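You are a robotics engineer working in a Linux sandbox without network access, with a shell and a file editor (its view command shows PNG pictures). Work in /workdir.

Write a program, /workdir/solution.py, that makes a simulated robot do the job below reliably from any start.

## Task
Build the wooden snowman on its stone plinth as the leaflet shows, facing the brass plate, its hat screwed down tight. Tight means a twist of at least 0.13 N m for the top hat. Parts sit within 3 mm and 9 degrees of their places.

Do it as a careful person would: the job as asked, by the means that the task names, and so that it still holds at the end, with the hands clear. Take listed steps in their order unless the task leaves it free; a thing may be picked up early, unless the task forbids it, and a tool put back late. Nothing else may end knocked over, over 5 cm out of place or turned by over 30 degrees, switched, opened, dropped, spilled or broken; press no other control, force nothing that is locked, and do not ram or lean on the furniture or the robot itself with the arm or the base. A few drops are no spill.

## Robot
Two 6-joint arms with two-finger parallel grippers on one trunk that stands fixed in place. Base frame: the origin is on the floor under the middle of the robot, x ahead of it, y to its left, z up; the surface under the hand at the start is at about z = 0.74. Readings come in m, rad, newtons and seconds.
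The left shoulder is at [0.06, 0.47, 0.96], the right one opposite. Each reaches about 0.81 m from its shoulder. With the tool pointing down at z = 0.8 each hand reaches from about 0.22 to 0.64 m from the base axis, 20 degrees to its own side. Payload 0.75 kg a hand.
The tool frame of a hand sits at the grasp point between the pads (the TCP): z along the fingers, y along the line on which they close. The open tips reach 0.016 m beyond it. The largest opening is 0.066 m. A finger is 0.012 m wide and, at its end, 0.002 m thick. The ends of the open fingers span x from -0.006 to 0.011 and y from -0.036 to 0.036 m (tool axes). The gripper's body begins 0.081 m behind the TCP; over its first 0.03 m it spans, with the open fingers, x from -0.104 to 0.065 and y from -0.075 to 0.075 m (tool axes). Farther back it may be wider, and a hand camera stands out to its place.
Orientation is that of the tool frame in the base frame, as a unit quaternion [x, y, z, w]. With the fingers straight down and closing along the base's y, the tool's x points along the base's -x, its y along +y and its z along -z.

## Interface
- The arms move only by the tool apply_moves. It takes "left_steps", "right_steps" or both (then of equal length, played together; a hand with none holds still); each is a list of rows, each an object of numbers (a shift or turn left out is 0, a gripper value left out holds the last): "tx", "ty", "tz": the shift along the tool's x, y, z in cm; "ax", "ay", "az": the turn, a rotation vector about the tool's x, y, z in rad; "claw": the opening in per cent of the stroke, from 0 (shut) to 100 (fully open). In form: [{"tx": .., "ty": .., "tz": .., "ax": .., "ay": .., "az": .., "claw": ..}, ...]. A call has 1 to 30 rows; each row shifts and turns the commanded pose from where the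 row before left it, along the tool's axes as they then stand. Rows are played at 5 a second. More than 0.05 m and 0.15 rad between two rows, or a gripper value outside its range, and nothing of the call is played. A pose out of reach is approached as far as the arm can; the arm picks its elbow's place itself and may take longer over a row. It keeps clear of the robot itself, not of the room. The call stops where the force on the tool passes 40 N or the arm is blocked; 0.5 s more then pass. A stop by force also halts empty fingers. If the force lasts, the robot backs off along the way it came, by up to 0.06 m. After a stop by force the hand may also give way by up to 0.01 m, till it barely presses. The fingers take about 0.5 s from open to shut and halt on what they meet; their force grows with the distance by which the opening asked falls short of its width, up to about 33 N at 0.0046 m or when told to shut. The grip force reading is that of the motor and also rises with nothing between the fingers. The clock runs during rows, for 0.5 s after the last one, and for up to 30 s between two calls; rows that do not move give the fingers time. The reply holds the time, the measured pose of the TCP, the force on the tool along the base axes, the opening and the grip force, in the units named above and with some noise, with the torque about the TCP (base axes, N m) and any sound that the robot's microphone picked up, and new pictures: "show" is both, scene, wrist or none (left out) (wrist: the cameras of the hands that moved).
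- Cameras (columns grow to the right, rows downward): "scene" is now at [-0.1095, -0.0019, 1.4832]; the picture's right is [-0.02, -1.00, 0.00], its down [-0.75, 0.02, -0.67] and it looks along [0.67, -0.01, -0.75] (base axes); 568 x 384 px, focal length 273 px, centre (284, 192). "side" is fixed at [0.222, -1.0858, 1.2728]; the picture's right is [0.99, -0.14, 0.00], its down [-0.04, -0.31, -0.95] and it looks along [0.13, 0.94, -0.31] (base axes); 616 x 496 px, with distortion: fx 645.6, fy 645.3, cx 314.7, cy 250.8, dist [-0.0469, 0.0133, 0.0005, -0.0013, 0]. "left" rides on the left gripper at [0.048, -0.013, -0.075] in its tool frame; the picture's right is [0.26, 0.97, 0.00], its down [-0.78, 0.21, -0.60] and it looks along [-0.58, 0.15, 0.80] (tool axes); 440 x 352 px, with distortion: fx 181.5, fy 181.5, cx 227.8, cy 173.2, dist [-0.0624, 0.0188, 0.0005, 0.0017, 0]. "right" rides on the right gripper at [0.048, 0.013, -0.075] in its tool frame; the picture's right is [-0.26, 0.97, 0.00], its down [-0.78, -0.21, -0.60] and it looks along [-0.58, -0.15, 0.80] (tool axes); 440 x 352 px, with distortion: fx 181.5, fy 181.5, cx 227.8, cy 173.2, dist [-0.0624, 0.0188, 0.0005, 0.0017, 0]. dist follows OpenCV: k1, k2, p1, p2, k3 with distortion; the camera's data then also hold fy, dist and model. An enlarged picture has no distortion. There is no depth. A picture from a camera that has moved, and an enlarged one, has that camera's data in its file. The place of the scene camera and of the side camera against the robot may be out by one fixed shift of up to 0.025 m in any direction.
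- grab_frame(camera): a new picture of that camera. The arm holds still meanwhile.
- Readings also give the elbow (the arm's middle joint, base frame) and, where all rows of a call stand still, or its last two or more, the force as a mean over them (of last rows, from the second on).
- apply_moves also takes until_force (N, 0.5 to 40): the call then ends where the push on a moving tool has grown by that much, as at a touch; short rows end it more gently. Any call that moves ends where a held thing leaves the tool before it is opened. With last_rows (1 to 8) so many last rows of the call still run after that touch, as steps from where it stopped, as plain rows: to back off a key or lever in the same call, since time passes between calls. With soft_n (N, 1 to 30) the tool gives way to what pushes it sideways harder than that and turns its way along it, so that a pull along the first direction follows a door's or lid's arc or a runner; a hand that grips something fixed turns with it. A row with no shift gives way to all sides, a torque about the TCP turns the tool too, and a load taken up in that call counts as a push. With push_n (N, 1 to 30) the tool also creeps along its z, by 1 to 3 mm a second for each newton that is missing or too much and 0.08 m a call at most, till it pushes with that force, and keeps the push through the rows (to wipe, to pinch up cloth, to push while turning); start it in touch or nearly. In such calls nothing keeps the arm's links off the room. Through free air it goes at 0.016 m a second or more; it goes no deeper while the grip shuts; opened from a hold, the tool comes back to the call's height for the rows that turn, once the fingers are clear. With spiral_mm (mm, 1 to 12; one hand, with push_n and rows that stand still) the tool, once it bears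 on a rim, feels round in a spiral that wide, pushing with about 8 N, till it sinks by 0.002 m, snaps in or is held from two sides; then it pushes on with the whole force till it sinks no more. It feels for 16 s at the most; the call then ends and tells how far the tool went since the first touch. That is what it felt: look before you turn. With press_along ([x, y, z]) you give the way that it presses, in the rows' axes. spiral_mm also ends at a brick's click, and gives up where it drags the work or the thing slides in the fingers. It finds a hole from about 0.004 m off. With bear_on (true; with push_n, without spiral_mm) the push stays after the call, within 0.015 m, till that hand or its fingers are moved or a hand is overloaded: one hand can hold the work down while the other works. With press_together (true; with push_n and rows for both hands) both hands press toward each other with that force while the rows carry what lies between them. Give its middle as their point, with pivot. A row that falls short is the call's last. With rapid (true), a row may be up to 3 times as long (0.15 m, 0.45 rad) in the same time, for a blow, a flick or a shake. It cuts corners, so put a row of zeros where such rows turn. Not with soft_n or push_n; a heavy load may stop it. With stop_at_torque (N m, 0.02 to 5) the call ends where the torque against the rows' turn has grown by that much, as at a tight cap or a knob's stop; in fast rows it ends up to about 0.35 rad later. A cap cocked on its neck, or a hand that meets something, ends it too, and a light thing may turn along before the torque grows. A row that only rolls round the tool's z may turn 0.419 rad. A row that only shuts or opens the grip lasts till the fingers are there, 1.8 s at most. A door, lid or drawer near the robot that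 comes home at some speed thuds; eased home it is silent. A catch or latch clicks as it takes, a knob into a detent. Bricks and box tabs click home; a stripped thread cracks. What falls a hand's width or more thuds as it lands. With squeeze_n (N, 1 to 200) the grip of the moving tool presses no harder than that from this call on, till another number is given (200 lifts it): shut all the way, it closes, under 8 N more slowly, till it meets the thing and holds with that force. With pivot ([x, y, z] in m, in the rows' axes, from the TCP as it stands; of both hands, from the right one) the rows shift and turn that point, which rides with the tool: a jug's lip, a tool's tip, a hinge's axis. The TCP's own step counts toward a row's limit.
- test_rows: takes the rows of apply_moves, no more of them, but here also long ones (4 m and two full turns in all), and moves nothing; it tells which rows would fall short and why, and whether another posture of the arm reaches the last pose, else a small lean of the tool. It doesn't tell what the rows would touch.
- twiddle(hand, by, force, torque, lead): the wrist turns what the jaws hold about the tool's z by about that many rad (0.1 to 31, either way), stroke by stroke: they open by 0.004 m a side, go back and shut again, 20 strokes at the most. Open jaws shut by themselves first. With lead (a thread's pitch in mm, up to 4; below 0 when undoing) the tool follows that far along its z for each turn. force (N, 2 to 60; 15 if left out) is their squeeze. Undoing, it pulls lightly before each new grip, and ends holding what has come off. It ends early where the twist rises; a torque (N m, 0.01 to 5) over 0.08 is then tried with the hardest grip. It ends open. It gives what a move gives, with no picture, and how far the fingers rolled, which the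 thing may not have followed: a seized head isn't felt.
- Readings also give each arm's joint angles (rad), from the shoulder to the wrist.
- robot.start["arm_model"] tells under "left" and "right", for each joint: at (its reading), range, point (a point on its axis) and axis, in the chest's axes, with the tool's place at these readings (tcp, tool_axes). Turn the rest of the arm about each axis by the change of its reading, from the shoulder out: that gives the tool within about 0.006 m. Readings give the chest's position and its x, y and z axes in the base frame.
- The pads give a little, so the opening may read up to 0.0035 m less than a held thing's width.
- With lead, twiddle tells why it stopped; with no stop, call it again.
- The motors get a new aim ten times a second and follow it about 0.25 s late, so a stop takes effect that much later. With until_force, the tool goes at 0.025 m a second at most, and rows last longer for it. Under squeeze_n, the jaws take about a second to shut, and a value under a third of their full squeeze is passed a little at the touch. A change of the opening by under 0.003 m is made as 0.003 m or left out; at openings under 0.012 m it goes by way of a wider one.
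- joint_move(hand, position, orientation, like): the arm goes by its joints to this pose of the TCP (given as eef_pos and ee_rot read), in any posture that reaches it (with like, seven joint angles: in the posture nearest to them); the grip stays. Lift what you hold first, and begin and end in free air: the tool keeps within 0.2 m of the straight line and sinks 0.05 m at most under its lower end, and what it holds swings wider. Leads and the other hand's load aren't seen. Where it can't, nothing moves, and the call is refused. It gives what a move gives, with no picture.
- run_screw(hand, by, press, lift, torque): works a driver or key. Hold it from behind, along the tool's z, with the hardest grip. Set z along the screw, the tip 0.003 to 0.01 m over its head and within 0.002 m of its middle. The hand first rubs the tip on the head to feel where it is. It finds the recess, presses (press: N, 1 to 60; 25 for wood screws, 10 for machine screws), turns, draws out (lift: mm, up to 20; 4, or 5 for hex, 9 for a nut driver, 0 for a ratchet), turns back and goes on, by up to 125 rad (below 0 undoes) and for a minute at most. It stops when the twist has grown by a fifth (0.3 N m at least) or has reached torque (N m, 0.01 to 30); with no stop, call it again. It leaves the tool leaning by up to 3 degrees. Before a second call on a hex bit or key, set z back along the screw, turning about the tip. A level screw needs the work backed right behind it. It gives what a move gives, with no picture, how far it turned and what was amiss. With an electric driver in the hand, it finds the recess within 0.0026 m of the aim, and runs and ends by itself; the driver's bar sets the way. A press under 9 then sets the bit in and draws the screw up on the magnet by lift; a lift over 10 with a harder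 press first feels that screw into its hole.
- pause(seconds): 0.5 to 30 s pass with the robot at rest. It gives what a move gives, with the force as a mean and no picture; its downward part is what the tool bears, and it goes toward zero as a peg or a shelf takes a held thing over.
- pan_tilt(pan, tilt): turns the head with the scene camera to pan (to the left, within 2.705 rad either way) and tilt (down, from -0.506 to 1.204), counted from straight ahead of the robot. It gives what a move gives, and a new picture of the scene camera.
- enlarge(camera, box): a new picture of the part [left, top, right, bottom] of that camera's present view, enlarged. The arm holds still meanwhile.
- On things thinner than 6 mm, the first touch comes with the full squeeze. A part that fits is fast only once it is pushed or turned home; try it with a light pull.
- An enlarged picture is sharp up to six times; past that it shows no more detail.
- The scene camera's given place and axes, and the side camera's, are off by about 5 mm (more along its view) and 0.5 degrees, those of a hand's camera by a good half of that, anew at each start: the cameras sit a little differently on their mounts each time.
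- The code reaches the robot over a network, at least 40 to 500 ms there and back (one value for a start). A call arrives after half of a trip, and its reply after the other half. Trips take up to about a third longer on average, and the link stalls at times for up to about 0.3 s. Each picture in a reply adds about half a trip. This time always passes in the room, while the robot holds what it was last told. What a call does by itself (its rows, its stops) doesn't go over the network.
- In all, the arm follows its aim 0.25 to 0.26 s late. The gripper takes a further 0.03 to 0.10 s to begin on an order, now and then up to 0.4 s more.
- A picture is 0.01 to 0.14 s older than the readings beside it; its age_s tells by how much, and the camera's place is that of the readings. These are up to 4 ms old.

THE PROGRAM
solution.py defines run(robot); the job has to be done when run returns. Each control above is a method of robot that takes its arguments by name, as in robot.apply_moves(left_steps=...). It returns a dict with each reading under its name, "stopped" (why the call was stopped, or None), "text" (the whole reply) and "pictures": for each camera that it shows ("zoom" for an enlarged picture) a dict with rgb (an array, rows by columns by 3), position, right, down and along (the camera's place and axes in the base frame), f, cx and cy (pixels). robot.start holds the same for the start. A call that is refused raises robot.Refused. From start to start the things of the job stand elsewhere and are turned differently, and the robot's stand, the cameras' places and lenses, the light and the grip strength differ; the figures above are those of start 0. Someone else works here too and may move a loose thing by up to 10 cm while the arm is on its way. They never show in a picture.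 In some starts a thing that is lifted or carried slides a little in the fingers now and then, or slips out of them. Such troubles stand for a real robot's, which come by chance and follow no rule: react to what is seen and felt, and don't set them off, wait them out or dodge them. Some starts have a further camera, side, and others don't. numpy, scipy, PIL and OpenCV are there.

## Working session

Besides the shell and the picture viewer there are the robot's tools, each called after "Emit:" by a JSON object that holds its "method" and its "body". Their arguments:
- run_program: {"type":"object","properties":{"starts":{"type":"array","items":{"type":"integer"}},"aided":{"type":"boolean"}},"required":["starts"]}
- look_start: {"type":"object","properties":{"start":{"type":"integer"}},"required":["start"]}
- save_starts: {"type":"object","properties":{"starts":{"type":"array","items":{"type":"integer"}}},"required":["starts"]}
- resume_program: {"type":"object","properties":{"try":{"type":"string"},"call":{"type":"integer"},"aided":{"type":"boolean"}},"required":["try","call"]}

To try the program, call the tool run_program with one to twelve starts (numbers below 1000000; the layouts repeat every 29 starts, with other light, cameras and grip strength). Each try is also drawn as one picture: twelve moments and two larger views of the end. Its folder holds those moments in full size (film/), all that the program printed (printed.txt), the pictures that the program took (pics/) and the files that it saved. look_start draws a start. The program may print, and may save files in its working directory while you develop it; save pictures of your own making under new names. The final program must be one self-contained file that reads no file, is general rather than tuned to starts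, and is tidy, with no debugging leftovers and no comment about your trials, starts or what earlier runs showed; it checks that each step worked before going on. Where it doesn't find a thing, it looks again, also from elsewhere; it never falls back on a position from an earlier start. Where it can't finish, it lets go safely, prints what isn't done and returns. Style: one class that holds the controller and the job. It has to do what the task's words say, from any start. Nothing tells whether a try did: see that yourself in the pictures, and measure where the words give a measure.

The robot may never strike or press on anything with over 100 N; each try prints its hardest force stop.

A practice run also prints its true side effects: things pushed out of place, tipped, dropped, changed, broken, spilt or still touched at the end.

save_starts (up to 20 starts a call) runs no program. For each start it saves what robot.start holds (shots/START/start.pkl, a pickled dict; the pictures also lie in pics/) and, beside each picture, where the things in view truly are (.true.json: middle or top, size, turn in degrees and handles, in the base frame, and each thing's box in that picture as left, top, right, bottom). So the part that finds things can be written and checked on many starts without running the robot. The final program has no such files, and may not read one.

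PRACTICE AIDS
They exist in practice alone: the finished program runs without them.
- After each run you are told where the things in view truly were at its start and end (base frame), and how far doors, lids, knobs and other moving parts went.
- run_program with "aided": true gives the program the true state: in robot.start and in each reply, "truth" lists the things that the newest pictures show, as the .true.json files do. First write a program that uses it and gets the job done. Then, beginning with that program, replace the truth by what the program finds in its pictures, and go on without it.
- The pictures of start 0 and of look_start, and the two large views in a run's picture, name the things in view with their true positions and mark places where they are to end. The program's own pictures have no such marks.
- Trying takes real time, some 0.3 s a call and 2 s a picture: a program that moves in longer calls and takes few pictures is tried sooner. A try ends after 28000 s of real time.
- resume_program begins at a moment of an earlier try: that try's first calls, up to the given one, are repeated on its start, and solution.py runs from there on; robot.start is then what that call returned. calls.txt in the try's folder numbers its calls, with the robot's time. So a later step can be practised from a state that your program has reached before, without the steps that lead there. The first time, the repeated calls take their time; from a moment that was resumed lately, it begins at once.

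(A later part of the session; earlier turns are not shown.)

```bash
cd /workdir; ls; wc -l src/*.py; cat mk.sh; cat src/a_geom.py src/b_shapes.py src/c_parts.py
```

```text
b0.pkl
crop.py
dev
fr.pkl
ident.npy
lg.sh
load.py
m.png
m2.png
mk.sh
mont.py
o1.txt
o2.txt
p1.py
p10.py
p11.py
p12.py
p13.py
p14.py
p15.py
p16.py
p17.py
p2.py
p3.py
p4.py
p5.py
p6.py
p7.py
p8.py
p9.py
pics
rep.sh
runs
shots
side0.pkl
solution.py
src
src_bak1
src_bak2
src_p11
src_p14
start0
t1.py
t10.py
t11.py
t12.py
t13.py
t14.py
t15.py
t16.py
t17.py
t18.py
t19.py
t2.py
t20.py
t21.py
t22.py
t23.py
t24.py
t25.py
t26.py
t27.py
t27b.py
t28.py
t29.py
t3.py
t30.py
t31.py
t32.py
t33.py
t34.py
t35.py
t36.py
t37.py
t38.py
t39.py
t4.py
t40.py
t41.py
t42.py
t43.py
t5.py
t6.py
t7.py
t8.py
t9.py
    76 src/a_geom.py
   176 src/b_shapes.py
   151 src/c_parts.py
   325 src/d_fit.py
    75 src/e_arm.py
    71 src/f_plan.py
   185 src/g_builder.py
   133 src/h_see.py
    98 src/h_tsurvey.py
   196 src/i_plan.py
   255 src/j_hands.py
   181 src/k_job.py
  1922 total
#!/bin/bash
cd /workdir; if [ -z "$1" ]; then cat src/*.py | grep -v '#D$' > solution.py; else cat src/*.py dev/hooks.py dev/$1.py > solution.py; fi; python3 -c "import ast;ast.parse(open('/workdir/solution.py').read())"
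"""Builds the wooden snowman on its stone plinth, as the leaflet shows.

The joints' readings are degrees off, so every grip and every fit is steered by sight: the
outlines of measured shapes are laid over the pictures of the hand cameras and the head camera.
"""
import itertools
from types import SimpleNamespace as Record

import cv2
import numpy as np
from scipy.spatial import ConvexHull
from scipy.spatial.transform import Rotation

MM = 1e-3
DEG = np.pi / 180
X, Y, Z = np.eye(3)


# ---------------------------------------------------------------- poses

def rot(vector):
    return cv2.Rodrigues(np.asarray(vector, float))[0]


def rotvec(matrix):
    return Rotation.from_matrix(matrix[:3, :3]).as_rotvec()


def pose(turn=np.eye(3), place=(0, 0, 0)):
    """A 4 x 4 pose from a rotation (matrix or vector) and a place."""
    result = np.eye(4)
    result[:3, :3] = turn if np.ndim(turn) == 2 else rot(turn)
    result[:3, 3] = place
    return result


def shift(vector):
    return pose(place=vector)


def inverse(frame):
    return pose(frame[:3, :3].T, -frame[:3, :3].T @ frame[:3, 3])


def carry(frame, points):
    return np.asarray(points, float) @ frame[:3, :3].T + frame[:3, 3]


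def unit(vectors):
    vectors = np.asarray(vectors, float)
    return vectors / np.maximum(np.linalg.norm(vectors, axis=-1, keepdims=True), 1e-12)


def twist(start, end):
    """Turn and shift from one pose to another, in the axes of the first."""
    step = inverse(start) @ end
    return np.r_[rotvec(step), step[:3, 3]]


def moved(frame, step):
    return frame @ pose(step[:3], step[3:])


def swing(start, end):
    """The least rotation vector that turns one direction into another."""
    axis = np.cross(start, end)
    return unit(axis) * np.arctan2(np.linalg.norm(axis), np.dot(start, end))


def heading(frame):
    return np.arctan2(frame[1, 0], frame[0, 0])


def wrap(angle, period=2 * np.pi):
    return (angle + period / 2) % period - period / 2


# ---------------------------------------------------------------- shapes (given in mm)
# A shape is a list of pieces. A piece has edge samples (point, two normals, kind, tint), which
# give its outline from any eye, and convex solids (planes), which hide things and must be missed.

RIM, CREASE, MARK = range(3)
TINTS = {'any': (.33, .34, .33), 'dark': (-.33, -.34, -.33), 'pale': (.33, .34, .33),
         'wood': (.9, .1, -1), 'red': (.45, -1, -.1), 'green': (-1, .5, -.15)}
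TINT_NAMES = list(TINTS)


def edge_samples(points, first, second, kind, tint):
    points, first, second = (a.reshape(-1, 3) for a in np.broadcast_arrays(points, first, second))
    if tint is None:
        return np.zeros((0, 11))
    return np.c_[points * MM, first, second, np.tile([kind, TINT_NAMES.index(tint)], (len(points), 1))]


def solid(corners, tint=None):
    corners = np.reshape(corners, (-1, 3)) * MM
    hull, middle = ConvexHull(corners), (corners.min(0) + corners.max(0)) / 2
    return Record(planes=np.unique(hull.equations.round(6), axis=0), facets=corners[hull.simplices], tint=tint,
                  middle=middle, radius=np.linalg.norm(corners - middle, axis=1).max())


def between(start, end, spacing):
    count = max(1, round(np.linalg.norm(np.subtract(end, start)) / spacing))
    return start + np.subtract(end, start) * ((np.arange(count) + .5) / count)[:, None]


def polyhedron(corners, tint=None, creases=None, spacing=1.0):
    corners = np.reshape(corners, (-1, 3)).astype(float)
    hull, rows = ConvexHull(corners), [np.zeros((0, 11))]
    for face, neighbours in enumerate(hull.neighbors):
        for other in neighbours[neighbours > face]:
            first, second = hull.equations[[face, other], :3]
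            if first @ second < .999:
                points = between(*corners[np.intersect1d(*hull.simplices[[face, other]])], spacing)
                rows += [edge_samples(points, first, second, RIM, tint),
                         edge_samples(points, first, second, CREASE, creases)]
    return Record(edges=np.vstack(rows), solids=[solid(corners)])


def arch(outer, inner, half, tint):
    """A strip so wide to either side of y = 0, between two lines of (x, z) corners that run toward +x."""
    corners = np.array([(x, 0, z) for x, z in [*outer, *inner[::-1]]], float)
    normals, rows = unit(np.cross(np.roll(corners, -1, axis=0) - corners, Y)), []
    for start, end, before, normal in zip(corners, np.roll(corners, -1, axis=0), np.roll(normals, 1, axis=0), normals):
        rows.append(edge_samples(between(start - half * Y, start + half * Y, 1), before, normal, RIM, tint))
        rows += [edge_samples(between(start, end, 1) + half * side, normal, side, RIM, tint) for side in (Y, -Y)]
    return Record(edges=np.vstack(rows), solids=[
        solid([(x, y, z) for x, z in [*outer[i:i + 2], *inner[i:i + 2]] for y in (-half, half)], tint)
        for i in range(len(outer) - 1)])


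def cuboid(xs, ys, zs):
    return [(x, y, z) for x in xs for y in ys for z in zs]


def spokes(count, phase=0.0):
    angles = (np.arange(count) + phase) * 2 * np.pi / count
    return np.c_[np.cos(angles), np.sin(angles), np.zeros(count)]


def turned(profile, tint=None, spacing=1.0, sectors=96):
    """A convex body of revolution about z; its profile (radius, height) runs upward."""
    profile = np.array([(0, profile[0][1]), *profile, (0, profile[-1][1])], float)
    normals = unit(np.diff(profile, axis=0)[:, ::-1] * (1, -1))

    def spin(pairs, phase=0.0, count=sectors):
        pairs = np.reshape(pairs, (-1, 1, 2))
        return pairs[..., :1] * spokes(count, phase) + pairs[..., 1:] * Z

    rows = [edge_samples(spin(profile[1:-1]), spin(normals[:-1]), spin(normals[1:]), RIM, tint)]
    for low, high, normal in zip(profile[1:-2], profile[2:-1], normals[1:-1]):
        rows.append(edge_samples(spin(between(low, high, spacing)), spin(normal, -.5), spin(normal, .5), RIM, tint))
    coarse = profile[1:-1:1 + len(profile) // 12]
    return Record(edges=np.vstack(rows), solids=[solid(spin(np.vstack([coarse, profile[-2]]), count=16), tint)])


def ball(radius, half_height):
    top = np.arcsin(half_height / radius)
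    angles = np.linspace(-top, top, 37)
    return turned(np.c_[np.cos(angles), np.sin(angles)] * radius, 'any', spacing=5)


def oval(radius, half_length, tint):
    angles = np.linspace(-1.4, 1.4, 15)
    return turned(np.c_[radius * np.cos(angles), half_length * np.sin(angles)], tint, sectors=48)


def spot(middle, normal, radius, tint):
    """A round mark or mouth on a surface."""
    outward = spokes(32) @ rot(swing(Z, unit(normal)) + 1e-9).T
    return Record(edges=edge_samples(middle + radius * outward, unit(normal), outward, MARK, tint), solids=[])


def ribbon(radius, low, high, tint):
    """A coloured band around an upright cylinder."""
    return Record(solids=[], edges=np.vstack([
        edge_samples(radius * spokes(96) + height * Z, spokes(96), outward, MARK, tint)
        for height, outward in ((low, -Z), (high, Z))]))


def bead(middle, radius, height):
    """A dark button that bulges from a ball."""
    angles = np.linspace(0, 1.4, 5)
    dome = turned(np.c_[radius * np.cos(angles), height * np.sin(angles)], 'dark', sectors=32)
    return Record(edges=placed(dome, pose(swing(Z, middle), middle * MM)).edges, solids=[])


def patch(corners, normal, tint, spacing=.7):
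    """A mark or mouth with straight sides on a flat surface."""
    corners, rows = np.array(corners, float), []
    for start, end in zip(corners, np.roll(corners, 1, axis=0)):
        outward = unit(np.cross(end - start, normal))
        outward *= np.sign(outward @ (start - corners.mean(0)))
        rows.append(edge_samples(between(start, end, spacing), np.array(normal, float), outward, MARK, tint))
    return Record(edges=np.vstack(rows), solids=[])


def bore(height, tint='dark', half=5.27):
    """The mouth of a square hole in a level face."""
    return patch([(half * x, half * y, height) for x, y in ((1, 1), (1, -1), (-1, -1), (-1, 1))],
                 Z * np.sign(height), tint)


def bearing(azimuth, elevation):
    """A direction from the snowman's front (-y) toward its +x side, and upward, in degrees."""
    return rot(Z * azimuth * DEG) @ rot(-X * elevation * DEG) @ -Y


def at(place, turn=(0, 0, 0)):
    """A pose from a place in mm and a rotation vector in degrees."""
    return pose(np.multiply(turn, DEG), np.multiply(place, MM))


def solids_at(piece, frame):
    back = inverse(frame)
    return [Record(planes=s.planes @ back, facets=carry(frame, s.facets), middle=carry(frame, s.middle),
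                   radius=s.radius, tint=s.tint) for s in piece.solids]


def placed(piece, frame):
    edges = piece.edges.copy()
    edges[:, :9] = (edges[:, :9].reshape(-1, 3) @ frame[:3, :3].T).reshape(-1, 9)
    edges[:, :3] += frame[:3, 3]
    return Record(edges=edges, solids=solids_at(piece, frame))


def skin(piece, spacing):
    """Points all over the surface of a piece's solids, about so far apart."""
    points = []
    for facet in np.vstack([s.facets for s in piece.solids]):
        count = 1 + int(np.ptp(facet, axis=0).max() * 1.5 / spacing)
        shares = np.array([(i, j, count - i - j) for i in range(count + 1) for j in range(count + 1 - i)])
        points.append(shares @ facet / count)
    points = np.vstack([s.facets.reshape(-1, 3) for s in piece.solids] + points)
    return points[np.unique(points // spacing, axis=0, return_index=True)[1]]


def gaps(points, solids, limit=.05):
    """How far each point lies from the nearest of the solids, at least; below zero inside one."""
    result = np.full(len(points), limit)
    low, high = points.min(0), points.max(0)
    for item in solids:
        if np.linalg.norm(item.middle - np.clip(item.middle, low, high)) < item.radius + limit:
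            near = np.flatnonzero(((points - item.middle) ** 2).sum(1) < (item.radius + limit) ** 2)
            result[near] = np.minimum(result[near], (points[near] @ item.planes[:, :3].T + item.planes[:, 3]).max(1))
    return result


def shape(*pieces):
    edges = np.vstack([piece.edges for piece in pieces])
    return Record(edges=edges, solids=[s for piece in pieces for s in piece.solids])



# ---------------------------------------------------------------- the kit
# The plinth's frame has its front, with the brass plate, toward -y. A peg's frame lies at its tip.

TABLE = .74
POST, SOCKET = np.array([0, 14, 0]), np.array([68, -34, 30])
ARM_RISE, NOSE_RISE, DROOP, STUD, PITCH = 30, 10, 3 * DEG, 15.5 * MM, 1 * MM


def mirrored(corners):
    return [(-x, z) for x, z in corners[::-1]] + corners


SHAPES = {
    'plinth': shape(
        polyhedron(cuboid((-100, 100), (-65, 65), (0, 30)), 'any', 'any', 2.5),
        polyhedron(np.array(cuboid((-5, 5), (-5, 5), (30, 171)) + cuboid((-3, 3), (-3, 3), (174,))) + POST, 'any'),
        placed(turned([(2.5, 174), (2.5, 188.5)]), at(POST)),
        *[spot(SOCKET * (side, 1, 1), Z, radius, tint)
          for side in (-1, 1) for radius, tint in ((3, 'dark'), (6.3, 'any'))],
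        patch([(-45, -65.5, 6), (45, -65.5, 6), (45, -65.5, 24), (-45, -65.5, 24)], -Y, 'wood', 2)),
    'block': shape(
        polyhedron(cuboid((-65, 65), (-110, 110), (0, 24)), 'wood', 'any', 2.5),
        polyhedron(cuboid((-47, -23), (-92, -72), (24, 58)), 'any'),
        polyhedron(cuboid((-9, 9), (17, 35), (24, 56)), 'any'), placed(turned([(4.5, 56), (4.5, 61)]), at(26 * Y)),
        *[spot((x, y, 24), Z, 3.2, 'dark') for x in (-35, 35) for y in (-25, 80)]),
    'leaflet': shape(polyhedron([(x, y, z) for x in (-210, 210) for y, z in ((-96, 0), (-94, 0), (41, 264))], 'any', None, 4),
                     polyhedron([(x, y, z) for x in (-210, 210) for y, z in ((-93, 0), (96, 0), (43, 262))])),
    'large': shape(ball(29, 26), bore(26), bore(-26)),
    'buttoned': shape(
        ball(24.5, 21.5), bore(21.5), bore(-21.5),
        *[spot(24.3 * bearing(90 * side, ARM_RISE), bearing(90 * side, ARM_RISE), 3.2, 'dark') for side in (-1, 1)],
        *[bead(24.3 * bearing(0, rise), 3.5, 1.7) for rise in (-22, .5, 23)]),
    'head': shape(
        ball(21, 18), bore(18), bore(-18), spot(20.8 * bearing(0, NOSE_RISE), bearing(0, NOSE_RISE), 2.9, 'dark'),
        *[bead(20.9 * bearing(25.3 * side, 27.6), 2.5, 1.3) for side in (-1, 1)]),
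    'scarf': shape(turned([(16.3, -4.5), (18.9, -2.5), (18.9, 2.5), (16.3, 4.5)], 'red'),
                   bore(4.5, 'any'), bore(-4.5, 'any')),
    'hat': shape(turned([(25, 0), (25, 4)], 'dark'), turned([(14.6, 4), (14.95, 10.8)]),
                 turned([(14.95, 10.8), (16, 31.2), (14.9, 32.3)], 'dark'), ribbon(15, 4, 10.8, 'red')),
    'earmuffs': shape(
        arch(mirrored([(12.3, 4), (21, -.2), (25.9, -8)]), mirrored([(12.3, 0), (18.5, -3.2), (22.4, -9.8)]), 10, 'green'),
        *[placed(turned([(11, 21.9), (11, 27.4), (9, 29.5)], 'green'), at((0, 0, -18.1), 90 * side * Y)) for side in (1, -1)],
        bore(4, 'any')),
    'arm': shape(
        turned([(2.2, 0), (2.95, 1), (2.95, 37.2)], 'dark'), turned([(6, 37.2), (6, 42.4)], 'any'), ribbon(6, 37.2, 42.4, 'pale'),
        turned([(4.4, 40.4), (7.05, 47), (7.05, 57.1), (5, 61.75), (1, 64)], 'red'),
        placed(oval(3.05, 5.1, 'red'), at((0, -7.9, 51), 28 * X))),
    'nose': shape(
        turned([(2, 0), (2.7, 1), (2.7, 10)], 'any'),
        turned([(6.1, 10), (6.4, 12), (5.9, 24), (1.6, 42)], 'red')),
    'broom': shape(
        turned([(2.2, 0), (2.9, 1), (2.9, 84.2)], 'dark'), turned([(5.7, 84.2), (5.7, 87.3)], 'any'),
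        turned([(6.45, 87.3), (6.45, 93.9)], 'red'), ribbon(6.45, 87.3, 93.9, 'red'),
        turned([(6.25, 93.9), (10.8, 120.7)], 'any')),
    'tree': shape(
        turned([(2.2, 0), (3, 1), (3, 15)], 'dark'), turned([(6, 15), (6, 23.8)], 'dark'),
        turned([(17, 23.8), (20.8, 26.1), (20.8, 33.4), (12.6, 48.4)], 'green'),
        turned([(13.2, 48.4), (16.2, 50.2), (16.2, 57.3), (9.6, 73)], 'green'),
        turned([(9.3, 73), (11.6, 74.2), (11.6, 81), (.9, 99)], 'green')),
}


ROUND = 24
SPINS = np.array([pose(Z * step * 2 * np.pi / ROUND) for step in range(ROUND)])


def grips(height, width, leans, depth=8, best=15, cost=0.0, spins=range(ROUND), aside=0):
    """Ways to pinch a part's axis at a height, `depth` beyond the TCP, from each side of it.

    A lean tips the tool from along the axis (0) so that its camera looks at the part's lower end."""
    barred = np.where(np.isin(range(ROUND), spins), 0, np.inf)
    return [Record(tools=SPINS @ at((aside, 0, height), -lean * Y) @ at((3, 0, depth), 180 * Y), width=width * MM,
                   point=Z * height * MM, costs=barred + cost + ((lean - best) / 35) ** 2) for lean in leans]


def part(kind, holds, seat, entry, turns=1, home=None, peg=0, host='plinth', drops=(0,)):
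    """A part's grips, its seat on the plinth and how far it runs in there, how many turns about its axis
    look alike, a trimming's home on the block, its peg's length, and from how high it may be let go."""
    return Record(kind=kind, grips=holds, seat=seat, entry=entry * MM, turns=turns, home=home, peg=peg * MM,
                  host=host, drops=np.multiply(drops, MM), snug=peg > 0 or kind == 'hat')


def hole(mouth, depth, host='block'):
    return Record(mouth=mouth, depth=depth * MM, host=host)


def arm_part(side):
    seat = at(POST + 103.5 * Z + 11.5 * bearing(90 * side, ARM_RISE), side * (90 - ARM_RISE) * Y)
    return part('arm', grips(52, 14, range(-10, 71, 10), best=25), seat, 13, 1, hole(at((35 * side, -25, 24)), 12), 37,
                'buttoned ball')


PARTS = {
    'large ball': part('large', grips(0, 58, range(0, 56, 5), best=30), at(POST + 56 * Z), 158.5, 4,
                       drops=range(0, 60, 8)),
    'buttoned ball': part('buttoned', grips(0, 49, range(-30, 51, 10)), at(POST + 103.5 * Z), 106.5),
    'scarf': part('scarf', grips(0, 37.8, range(-20, 41, 10), 13, best=5), at(POST + 129.5 * Z), 63.5, 4),
    'head': part('head', grips(0, 42, range(-30, 51, 10)), at(POST + 152 * Z), 54.5),
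    'nose': part('nose', grips(20, 12.4, range(-10, 101, 10), 9, best=30),
                 at(POST + 152 * Z + 10.8 * bearing(0, NOSE_RISE), (90 - NOSE_RISE) * X), 10, ROUND,
                 hole(at((-35, -92.3, 47.8), 90 * X), 9), 10, 'head'),
    'left arm': arm_part(1),
    'right arm': arm_part(-1),
    'earmuffs': part('earmuffs', grips(-17, 57, range(-20, 61, 10), 9, spins=(6, 18))
                     + grips(-1, 20, range(-10, 61, 10), 11, 30, 1, (0, 12), -18)
                     + grips(-17, 22, range(20, 81, 10), 10, 40, 1.5, (0, 12), -25.5),
                     at(POST + 170 * Z), 18.5, 2, hole(at((0, 26, 61)), 5)),
    'hat': part('hat', grips(20, 30.5, range(-30, 41, 5), 6, best=0, aside=-1), at(POST + 174 * Z), 14.5, ROUND,
                drops=(4.5,)),
    'tree': part('tree', grips(77.5, 23.2, range(-10, 81, 10), best=35) + grips(54, 32.4, range(-10, 81, 10), best=35),
                 at(SOCKET - 15 * Z), 15, ROUND, hole(at((35, 80, 24)), 15), 15, drops=(2,)),
    'broom': part('broom', grips(90.8, 13, (20, 30, 40), best=35) + grips(90.8, 13, range(50, 101, 10), best=40, cost=1.5)
                  + grips(90.8, 13, range(-90, -49, 10), best=-70, cost=3),
                  at(SOCKET * (-1, 1, 1) - 18 * Z), 18, ROUND, hole(at((-35, 80, 24)), 18), 84, drops=(2,)),
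}
UPRIGHT_HOLES = [PARTS[name].home for name in ('left arm', 'right arm', 'tree', 'broom')] + [
    hole(at(SOCKET * (side, 1, 1)), 18, 'plinth') for side in (1, -1)]
STANDS = {'plinth': 2, 'block': 0, 'leaflet': 0, 'large': 26, 'buttoned': 21.5, 'head': 18, 'scarf': 4.5, 'hat': 0,
          'earmuffs': 29.1}


def standing(kind, x, y, turn=0.0):
    """The pose of a thing that stands upright on the table."""
    return pose(Z * turn, (x, y, TABLE + STANDS[kind] * MM))


# ---------------------------------------------------------------- the hand

PINCH = np.array([3, 0, 8]) * MM
FINGER = [(16, -.8, 8.9, 0, 2), (-25, -15.1, 17.6, 3.8, 18.5), (-50, -25, 29, 6, 27), (-81, -25, 22, 6, 27)]


def finger_corners(levels):
    return [(x, y, z) for z, back, front, inner, outer in levels for x in (back, front) for y in (inner, outer)]


def both_fingers(piece, width):
    """A finger and its mirror image, so far apart."""
    return shape(*[placed(piece, np.diag([1, side, 1, 1]) @ shift(Y * width / 2)) for side in (1, -1)])


FINGER_TIP = polyhedron(finger_corners(FINGER[:2]), 'dark', spacing=.5)
FINGER_TIP.edges = FINGER_TIP.edges[FINGER_TIP.edges[:, 2] > -23 * MM]
WHOLE_FINGER = shape(*[polyhedron(finger_corners(FINGER[i:i + 2])) for i in range(3)])
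PALM = shape(polyhedron(cuboid((-37, 37), (-75, 75), (-135, -81))),
             polyhedron(cuboid((-104, -37), (-35, 35), (-135, -81))),
             polyhedron(cuboid((37, 65), (-26, 26), (-111, -65))),
             polyhedron(cuboid((-40, 40), (-40, 40), (-240, -135))))
FINGER_SKIN, PALM_SKIN = skin(WHOLE_FINGER, 5 * MM), skin(PALM, 15 * MM)
```

```bash
cd /workdir; cat src/d_fit.py src/e_arm.py
```

```text
# ---------------------------------------------------------------- laying shapes over pictures

def lens_picture(rgb, focal, centre, told):
    """An undistorted picture with its lens, and its tints' slopes for the edge search."""
    colours = cv2.GaussianBlur(np.asarray(rgb, np.float32), (0, 0), .8)
    layers = np.array([colours @ np.float32(tint) for tint in TINTS.values()])
    return Record(colours=colours, slopes=np.stack(np.gradient(layers, axis=(2, 1)), axis=-1),
                  size=np.array(colours.shape[1::-1]), focal=focal, centre=centre, told=told)


def picture(raw):
    axes = Rotation.from_matrix(np.array([raw['right'], raw['down'], raw['along']]).T).as_matrix()
    return lens_picture(raw['rgb'], raw['f'], np.array([raw['cx'], raw['cy']]) - .5, pose(axes, raw['position']))


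def shrunk(pic, factor):
    small = cv2.resize(pic.colours, None, fx=1 / factor, fy=1 / factor, interpolation=cv2.INTER_AREA)
    return lens_picture(small, pic.focal / factor, (pic.centre + .5) / factor - .5, pic.told)


def blanked(pic, camera, solids):
    """A picture without the edges that lie on some solids."""
    mask = np.ones(pic.size[::-1], np.float32)
    for item in solids:
        corners = carry(inverse(camera), item.facets.reshape(-1, 3))
        if corners[:, 2].min() > .02:
            cv2.fillConvexPoly(mask, cv2.convexHull(np.int32(pixels(pic, corners))), 0)
    return Record(**{**vars(pic), 'slopes': pic.slopes * cv2.erode(mask, np.ones((3, 3)))[..., None]})


def pixels(pic, points):
    """Where points given in the camera's axes lie in the picture."""
    return pic.centre + pic.focal * points[..., :2] / np.maximum(points[..., 2:], 1e-4)


def doubt(turn=0.0, slide=0.0):
    """The covariance of a pose from its deviations about and along its own axes, in degrees and mm."""
    return np.diag(np.r_[np.ones(3) * turn * DEG, np.ones(3) * slide * MM] ** 2)


def loosen(item, spread):
    """Lets the next fit move a body from where it is by about this spread."""
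    sizes, axes = np.linalg.eigh(spread)
    keep = sizes > 1e-14
    item.spread, item.modes, item.amounts = spread, axes[:, keep] * np.sqrt(sizes[keep]), np.zeros(keep.sum())
    return item


def about(frame, spread):
    """A spread about a frame that is given in a body's axes, as a spread of the body's own pose."""
    turn = frame[:3, :3]
    lever = np.block([[turn, 0 * turn], [np.cross(frame[:3, 3], turn.T).T, turn]])
    return lever @ spread @ lever.T


def body(frame, spread=doubt(), parent=None, margin=.4 * MM, **more):
    """A pose to be fitted; with a parent, it rides on that body. Edges within its margin don't count."""
    return loosen(Record(frame=frame.copy(), parent=parent, margin=margin, lost=False, amiss=False, trust=1, **more), spread)


def world(item):
    return item.frame if item.parent is None else world(item.parent) @ item.frame


def lineage(item):
    return [] if item is None else [item] + lineage(item.parent)


def crossed(points, rays, lengths, solids, margin):
    """Which of the rays from some points cross one of the solids, grown by the margin."""
    result = np.zeros(len(points), bool)
    for item in solids:
        offsets = item.middle - points
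        near = np.flatnonzero((offsets ** 2).sum(1) - (offsets * rays).sum(1) ** 2 < (item.radius + margin) ** 2)
        if len(near):
            height = points[near] @ item.planes[:, :3].T + item.planes[:, 3] - margin
            rate = rays[near] @ item.planes[:, :3].T
            reach = -height / np.where(np.abs(rate) < 1e-9, 1e-9, rate)
            enter = np.where(rate < 0, reach, 0).max(1)
            leave = np.where(rate >= 0, reach, np.inf).min(1)
            result[near] |= (leave > np.maximum(enter, 2 * MM)) & (enter < lengths[near])
    return result


def hidden(points, eye, solids, margin):
    """Which points have one of the solids between them and the eye."""
    return crossed(points, unit(eye - points), np.linalg.norm(eye - points, axis=1), solids, margin)


def outline(sight, spacing=4):
    """The visible edge samples of a sighted shape: points, pixels, outward normals and tints."""
    camera, frame = world(sight.camera), world(sight.body)
    edges, eye = sight.body.shape.edges, carry(inverse(frame), camera[:3, 3])
    rays = unit(eye - edges[:, :3])
    first, second = (edges[:, 3:6] * rays).sum(1), (edges[:, 6:9] * rays).sum(1)
    keep = np.choose(edges[:, 9].astype(int), [first * second < 0, np.minimum(first, second) > .15, first > .25])
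    edges, first, second = edges[keep], first[keep, None], second[keep, None]
    relative = inverse(camera) @ frame
    normals = ((edges[:, 6:9] * first - edges[:, 3:6] * second) * np.sign(first)) @ relative[:3, :3].T
    points = carry(relative, edges[:, :3])
    places = pixels(sight.pic, points)
    inside = np.flatnonzero((points[:, 2] > .01) & (places > 3).all(1) & (places < sight.pic.size - 4).all(1))
    cells = (places[inside] // spacing) @ (1, 1000) + edges[inside, 10] * 1e6
    keep = inside[np.unique(cells, return_index=True)[1]]
    own = sight.body.shape.solids
    keep = keep[~hidden(edges[keep, :3], eye, own, -.3 * MM)]
    for tint in {item.tint for item in own} & {'dark', 'red', 'green'}:
        rims = keep[(edges[keep, 9] == RIM) & (edges[keep, 10] == TINT_NAMES.index(tint))]
        alike = [item for item in own if item.tint == tint]
        keep = np.setdiff1d(keep, rims[crossed(edges[rims, :3], unit(edges[rims, :3] - eye), np.ones(len(rims)), alike, 0)])
    for other in sight.screens:
        to_other = inverse(world(other)) @ frame
        keep = keep[~hidden(carry(to_other, edges[keep, :3]), carry(to_other, eye), other.shape.solids, other.margin)]
    return Record(points=edges[keep, :3], places=places[keep], normals=unit(normals[keep, :2]),
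                  tints=edges[keep, 10].astype(int))


def agreement(pic, line, places):
    """How well an outline lies on edges of its tints, for many trials of its pixel places (samples x 2 x trials)."""
    scores, weights = np.zeros(places.shape[2], np.float32), np.where(line.tints == 0, .5, 1)
    for tint in np.unique(line.tints):
        rows = line.tints == tint
        slope = cv2.remap(pic.slopes[tint], places[rows, 0], places[rows, 1], cv2.INTER_LINEAR, borderMode=cv2.BORDER_REPLICATE)
        slope = -(slope @ np.float32(line.normals[rows, :, None]))[..., 0]
        slope = np.maximum(slope, 0) if tint else np.abs(slope)
        scores += weights[rows][0] * (slope / (slope + 6)).sum(0)
    return scores / weights.sum()


def nearest_edges(pic, line, reach):
    """For each sample, the offset along its normal to the likeliest edge, and that edge's weight."""
    steps = np.arange(-reach - 2, reach + 3)
    along = line.normals[:, ::-1] * (1, -1)
    profile = 0
    for aside in (-1.3, 0, 1.3):
        places = np.float32((line.places + aside * along)[:, None] + steps[:, None] * line.normals[:, None])
        profile = profile + cv2.remap(pic.colours, places, None, cv2.INTER_LINEAR, borderMode=cv2.BORDER_REPLICATE) / 3
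    change, tints = (profile[:, :-2] - profile[:, 2:]) / 2, np.array(list(TINTS.values()))[line.tints]
    slope = np.where(line.tints[:, None] == 0, np.sqrt((change ** 2).mean(-1)), (change * tints[:, None]).sum(-1))
    before, here, after = slope[:, :-2], slope[:, 1:-1], slope[:, 2:]
    weight = np.where((here > before) & (here >= after) & (here > 1.5), here / (np.abs(here) + 5), 0)
    best = (weight * np.exp(-(steps[2:-2] / (reach + 1)) ** 2)).argmax(1)
    before, here, after, weight = (a[np.arange(len(best)), best] for a in (before, here, after, weight))
    return steps[2:-2][best] + .5 * (after - before) / np.maximum(2 * here - before - after, 1e-6), weight


def blur(sight, line):
    """By how many pixels the samples may miss their edges, as the shapes are not exact."""
    depth = carry(inverse(world(sight.camera)) @ world(sight.body), line.points)[:, 2]
    return np.hypot(1, sight.pic.focal * .15 * MM / depth)


def pixel_rates(sight, line, bodies):
    """How the samples move in the picture with each mode of the bodies: samples x 2 x modes."""
    camera = world(sight.camera)
    points = carry(world(sight.body), line.points)
    seen = carry(inverse(camera), points)
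    lens = (camera[:3, :2].T - (seen[:, :2] / seen[:, 2:])[..., None] * camera[:3, 2]) * sight.pic.focal / seen[:, 2:, None]
    columns = []
    for item in bodies:
        sign = sum(item is b for b in lineage(sight.body)) - sum(item is b for b in lineage(sight.camera))
        frame = world(item)
        turns, slides = (frame[:3, :3] @ item.modes[:3]).T, (frame[:3, :3] @ item.modes[3:]).T
        columns.append(sign * (np.cross(turns, (points - frame[:3, 3])[:, None]) + slides))
    return lens @ np.concatenate(columns, axis=1).transpose(0, 2, 1)


def nudge(bodies, amounts):
    for item in bodies:
        own, amounts = np.split(amounts, [len(item.amounts)])
        item.amounts = item.amounts + own
        item.frame = moved(item.frame, item.modes @ own)


def guesses(sights, bodies, trials, count=1):
    """Tries a grid of the deviations that move the outlines in one picture most, and gives the best few."""
    lines = [outline(sight) for sight in sights]
    total = sum(len(line.points) for line in lines)
    if total < 12:
        return []
    every = 1 + total // 200
    rates = np.vstack([pixel_rates(sight, line, bodies) for sight, line in zip(sights, lines)])[::every]
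    line = Record(**{name: np.concatenate([getattr(one, name) for one in lines])[::every] for name in vars(lines[0])})
    _, sizes, modes = np.linalg.svd(rates.reshape(-1, rates.shape[2]) / np.sqrt(len(rates)), full_matrices=False)
    sizes, modes, pitch = 2.7 * sizes[:3], modes[:3], 1.5
    while np.prod(2 * (sizes // pitch) + 1) > trials:
        pitch *= 1.1
    steps = np.stack(np.meshgrid(*[np.arange(-(size // pitch), size // pitch + 1) for size in sizes]), -1).reshape(-1, len(sizes))
    grid = (steps * pitch * 2.7 / np.maximum(sizes, 1e-9)) @ modes
    pic = sights[0].pic
    if pitch > 2.2:
        soft = [cv2.GaussianBlur(layer, (0, 0), pitch / 2.5) * np.sqrt(pitch / 2) for layer in pic.slopes]
        pic = Record(slopes=np.array(soft), size=pic.size)
    score = agreement(pic, line, np.float32(line.places[:, :, None]) + np.float32(rates) @ np.float32(grid.T))
    score, best = score - .004 * (grid ** 2).sum(1), []
    while len(best) < count and score.max() > -1:
        best.append(grid[score.argmax()])
        score[np.abs(steps - steps[score.argmax()]).max(1) < 3] = -1
    return best


def search(sights, bodies, trials=6000):
    for amounts in guesses(sights, bodies, trials):
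        nudge(bodies, amounts)


def refine(sights, bodies, reaches=(6, 4, 2, 2)):
    """Fits the bodies to the edges of all sights; notes each sight's support and each body's spread.

    Each outline may also be a little too wide or too narrow as a whole; most so where a strong colour bleeds."""
    count = sum(len(item.amounts) for item in bodies)
    for reach in reaches:
        rates, offsets, weights = [np.zeros((0, count + len(sights)))], [[]], [[]]
        for sight, own in zip(sights, np.eye(len(sights))):
            line = outline(sight)
            sight.count, sight.support = len(line.points), 0.0
            if sight.count:
                offset, weight = nearest_edges(sight.pic, line, reach)
                noise, bleeds = blur(sight, line), np.isin(np.take(TINT_NAMES, line.tints), ('red', 'green'))
                sight.support = np.mean((weight > .3) & (offset > -1.2 * noise) & (offset < 1.2 * noise + bleeds))
                across = (line.normals[:, None] @ pixel_rates(sight, line, bodies))[:, 0] / noise[:, None]
                rates.append(np.hstack([across, np.outer(.25 + .4 * bleeds, own)]))
                offsets.append(offset / noise)
                weights.append(weight * sight.body.trust)
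        rates, offsets, weights = np.vstack(rates), np.concatenate(offsets), np.concatenate(weights)
        amounts = np.concatenate([item.amounts for item in bodies] + [np.zeros(len(sights))])
        step = np.zeros(len(amounts))
        for scale in np.geomspace(reach, max(.5, reach / 5), 5):
            trust = weights / (1 + ((offsets - rates @ step) / scale) ** 2) ** 2
            information = rates.T @ (rates * trust[:, None]) + np.eye(len(amounts))
            step = np.linalg.solve(information, rates.T @ (trust * offsets) - amounts)
        nudge(bodies, step)
    spread, start = np.linalg.inv(information), 0
    for item in bodies:
        end = start + len(item.amounts)
        item.spread, start = item.modes @ spread[start:end, start:end] @ item.modes.T, end


def merit(sight):
    """The samples of an outline that lie on an edge, less those that don't."""
    line = outline(sight, 2)
    if not len(line.points):
        return 0.0
    offset, weight = nearest_edges(sight.pic, line, 2)
    return (weight / (1 + (offset / blur(sight, line)) ** 2) - .25).sum()


def refind(sight, fingers):
    """Seeks a body anew as far as it can sway, and takes a new pose if that fits clearly better.
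    As a slide along its axis shifts few of its edges, those slides are all tried, too."""
    item, best = sight.body, (merit(sight) + 2 + .03 * sight.count, dict(vars(sight.body)))
    start, wide, bare = item.frame, item.spread + item.sway, Record(**{**vars(sight), 'screens': fingers})
    notes = [round(best[0], 1)]  #D
    loosen(item, wide)
    for frame in [moved(start, item.modes @ amounts) for amounts in guesses([bare], [item], 15000, 3)] + [None]:
        item.frame = slid(sight, best[1]['frame'], 3.5 * np.sqrt(wide[5, 5])) if frame is None else frame
        loosen(item, wide)
        item.amounts = np.linalg.lstsq(item.modes, twist(start, item.frame), rcond=None)[0]
        refine([bare], [item], (4, 2))
        refine([sight], [item], (2,))
        best = max(best, (merit(sight), dict(vars(item), anchor=item.frame)), key=lambda option: option[0])
        notes.append((round(merit(sight), 1), twist(start, item.frame)[[0, 1, 3, 4, 5]] / [DEG, DEG, MM, MM, MM], frame is None))  #D
    print('      refind', item.name, *notes)  #D
    vars(item).update(best[1])


def fittest(sight, frames, bonus=0.0):
    merits = []
    for sight.body.frame in frames:
        merits.append(merit(sight))
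    return frames[np.argmax(np.add(merits, bonus))]


def slid(sight, frame, reach):
    return fittest(sight, [frame @ shift(Z * step) for step in np.linspace(-reach, reach, 1 + int(2 * reach / MM))])


def turn_to_fit(sight, period, trust=0.0):
    """Gives a body the best of its turns about its axis; those a period apart look alike.
    Its present turn counts as so many good samples."""
    turns = np.arange(-period / 2, period / 2, 5 * DEG)
    sight.body.frame = fittest(sight, [sight.body.frame @ pose(Z * turn) for turn in turns],
                               trust * np.exp(-(turns / (15 * DEG)) ** 2))
    refine([sight], [loosen(sight.body, doubt(3 * Z, .3 * (X + Y)))], (3, 2))


def overhang(pic, frame):
    """How far beyond its tip the colour of a long stick reaches along its axis, for the stick's frame in the
    camera's axes; None if its end isn't plain to see."""
    heights = np.arange(20, -24, -.1) * MM
    places = pixels(pic, carry(frame, Z * heights[:, None]))
    colours = cv2.remap(pic.colours, np.float32(places[None]), None, cv2.INTER_LINEAR, borderMode=cv2.BORDER_REPLICATE)[0]
    shades = np.sqrt(colours + 5)
    change = np.linalg.norm(shades - np.median(shades[:60], axis=0), axis=1)
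    first = np.argmax(change > 2.2)
    if first < 60 or not ((places[first] > 2) & (places[first] < pic.size - 3)).all():
        return None
    middle = np.argmax(change > change[first:first + 12].max() / 2)
    slope = unit(frame[:3, 3]) @ -frame[:3, 2]
    return -heights[middle] - (2.2 * slope / np.sqrt(1 - slope ** 2)) * MM


def scan(pic, camera, item, rests, spots, count):
    """The likeliest poses of a body that rests in one of some ways at one of many spots."""
    to_camera, sight = inverse(world(camera)), Record(pic=pic, camera=camera, body=item, screens=[])
    scores, cells = np.zeros((len(rests), len(spots))), (spots[:, :2] // .2) @ (1, 100)
    for cell in np.unique(cells):
        inside = np.flatnonzero(cells == cell)
        middle = spots[inside].mean(0)
        offsets = np.float32((spots[inside] - middle) @ to_camera[:3, :3].T)
        for row, rest in enumerate(rests):
            item.frame = shift(middle) @ rest
            line = outline(sight, 2)
            if len(line.points) > 8:
                line = Record(**{name: values[::1 + len(values) // 70] for name, values in vars(line).items()})
                points = np.float32(carry(to_camera @ item.frame, line.points))
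                scores[row, inside] = agreement(pic, line, np.float32(pixels(pic, points[:, None] + offsets)).swapaxes(1, 2))
    frames = []
    while len(frames) < count and scores.max() > 0:
        row, spot = np.unravel_index(scores.argmax(), scores.shape)
        frames.append(shift(spots[spot]) @ rests[row])
        alike = np.linalg.norm(rests[:, :3, :3] - rests[row, :3, :3], axis=(1, 2)) < .8
        scores[np.ix_(alike, np.linalg.norm(spots - spots[spot], axis=1) < 15 * MM)] = 0
    return frames


# ---------------------------------------------------------------- the arms

SIDES = {'left': 1, 'right': -1}
LIMITS = np.array([(-3.05, 3.05), (-1.81, 1.22), (.04, 3.1), (-3.05, 3.05), (.1, 2.19), (-3.05, 3.05)])
MARGINS = np.array([.1, .04, .1, .15, .15, .15])
UPPER_ARM, FOREARM, HAND = np.array([.05955, 0, .3]), .3, .19974
TRUNK = [solid(cuboid((-300, 185), (-600, 600), (0, 850))), solid(cuboid((-300, 0), (-300, 300), (0, 1600))),
         solid(cuboid((-40, 150), (380, 560), (0, 1000))), solid(cuboid((-40, 150), (-560, -380), (0, 1000)))]


def shoulder(side):
    return np.array([.06, .47 * side, .96])


def within(joints, margin=0.0):
    return ((joints > LIMITS[:, 0] + margin) & (joints < LIMITS[:, 1] - margin)).all(-1)


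def chain(side, joints):
    """The frames after each joint, the last one at the tool, and the joints' axes."""
    axes = np.array([-side * Z, Y, Y, -side * X, Y, -side * X])
    links = [shoulder(side), 0 * X, UPPER_ARM, FOREARM * X, 0 * X, 0 * X]
    frames = [np.eye(4)]
    for link, axis, angle in zip(links, axes, joints - np.array([0, 0, np.pi / 2, 0, 0, 0])):
        frames.append(frames[-1] @ pose(axis * angle, link))
    frames = np.array(frames[1:] + [frames[-1] @ pose(Y * np.pi / 2, HAND * X)])
    return frames, np.einsum('nij,nj->ni', frames[:6, :3, :3], axes)


def tool_at(side, joints):
    return chain(side, joints)[0][-1]


def joint_rates(side, joints, frame):
    """The twist of a frame that rides on the hand for each joint's turn: 6 x joints."""
    frames, axes = chain(side, joints)
    return np.hstack([axes @ frame[:3, :3], np.cross(axes, frame[:3, 3] - frames[:6, :3, 3]) @ frame[:3, :3]]).T


def joints_for(side, tools):
    """The joints for one or many tool poses, elbow up and wrist bent; nan where out of reach."""
    wrist = tools[..., :3, 3] - HAND * tools[..., :3, 2] - shoulder(side)
    out, up, upper = np.hypot(wrist[..., 0], wrist[..., 1]), wrist[..., 2], np.linalg.norm(UPPER_ARM)
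    waist, span = np.arctan2(wrist[..., 1], wrist[..., 0]), np.hypot(out, up)
    with np.errstate(invalid='ignore'):
        rise = np.arctan2(up, out) + np.arccos((upper ** 2 + span ** 2 - FOREARM ** 2) / (2 * upper * span))
    lean = np.arctan2(UPPER_ARM[2], UPPER_ARM[0]) - rise
    dip = np.arctan2(upper * np.sin(rise) - up, out - upper * np.cos(rise))
    across = np.stack([-np.sin(waist), np.cos(waist), 0 * waist], -1)
    ahead = np.stack([np.cos(waist) * np.cos(dip), np.sin(waist) * np.cos(dip), -np.sin(dip)], -1)
    seen = np.stack([ahead, across, np.cross(ahead, across)], -2) @ tools[..., :3, :3]
    return np.stack([-side * waist, lean, dip + np.pi / 2 - lean,
                     -side * np.arctan2(seen[..., 1, 2], -seen[..., 2, 2]),
                     np.arccos(np.clip(seen[..., 0, 2], -1, 1)),
                     -side * np.arctan2(seen[..., 0, 1], -seen[..., 0, 0])], -1)


def sticking(side, joints):
    """How far each joint's aim must lead it to bear the arm's weight, and by how much more to move it."""
    frames, axes = chain(side, joints)
    places = np.array([frames[2, :3, 3], frames[3, :3, 3], carry(frames[6], -22 * MM * X)])
    moments = np.cross(axes, places[:, None] - frames[:6, :3, 3])[..., 2] * (np.arange(6) <= [[1], [2], [5]])
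    sag = (16.2, 31, 13.8) @ moments * (0, 1, .46, 2.5, 2.5, 2.5) * 1e-3
    return sag, np.array([2.8, 7.2, 4.9, 2.3, 4, 2.1]) * 1e-3 + (0, .5, .3, 0, 0, 0) * np.abs(sag)


def read_joints(reply, name):
    """An arm's joint angles from a reply, made finer by the reading of its tool's pose."""
    side, joints = SIDES[name], np.delete(reply[name + '_joint angles'], 2)
    tool, weights = tool_at(side, joints), np.repeat([.7, 4], 3)
    read = pose(Rotation.from_quat(reply[name + '_ee_rot']).as_matrix(), reply[name + '_eef_pos'])
    rates = joint_rates(side, joints, tool) * weights[:, None]
    return joints + np.linalg.solve(rates.T @ rates + np.eye(6), rates.T @ (twist(tool, read) * weights))
```

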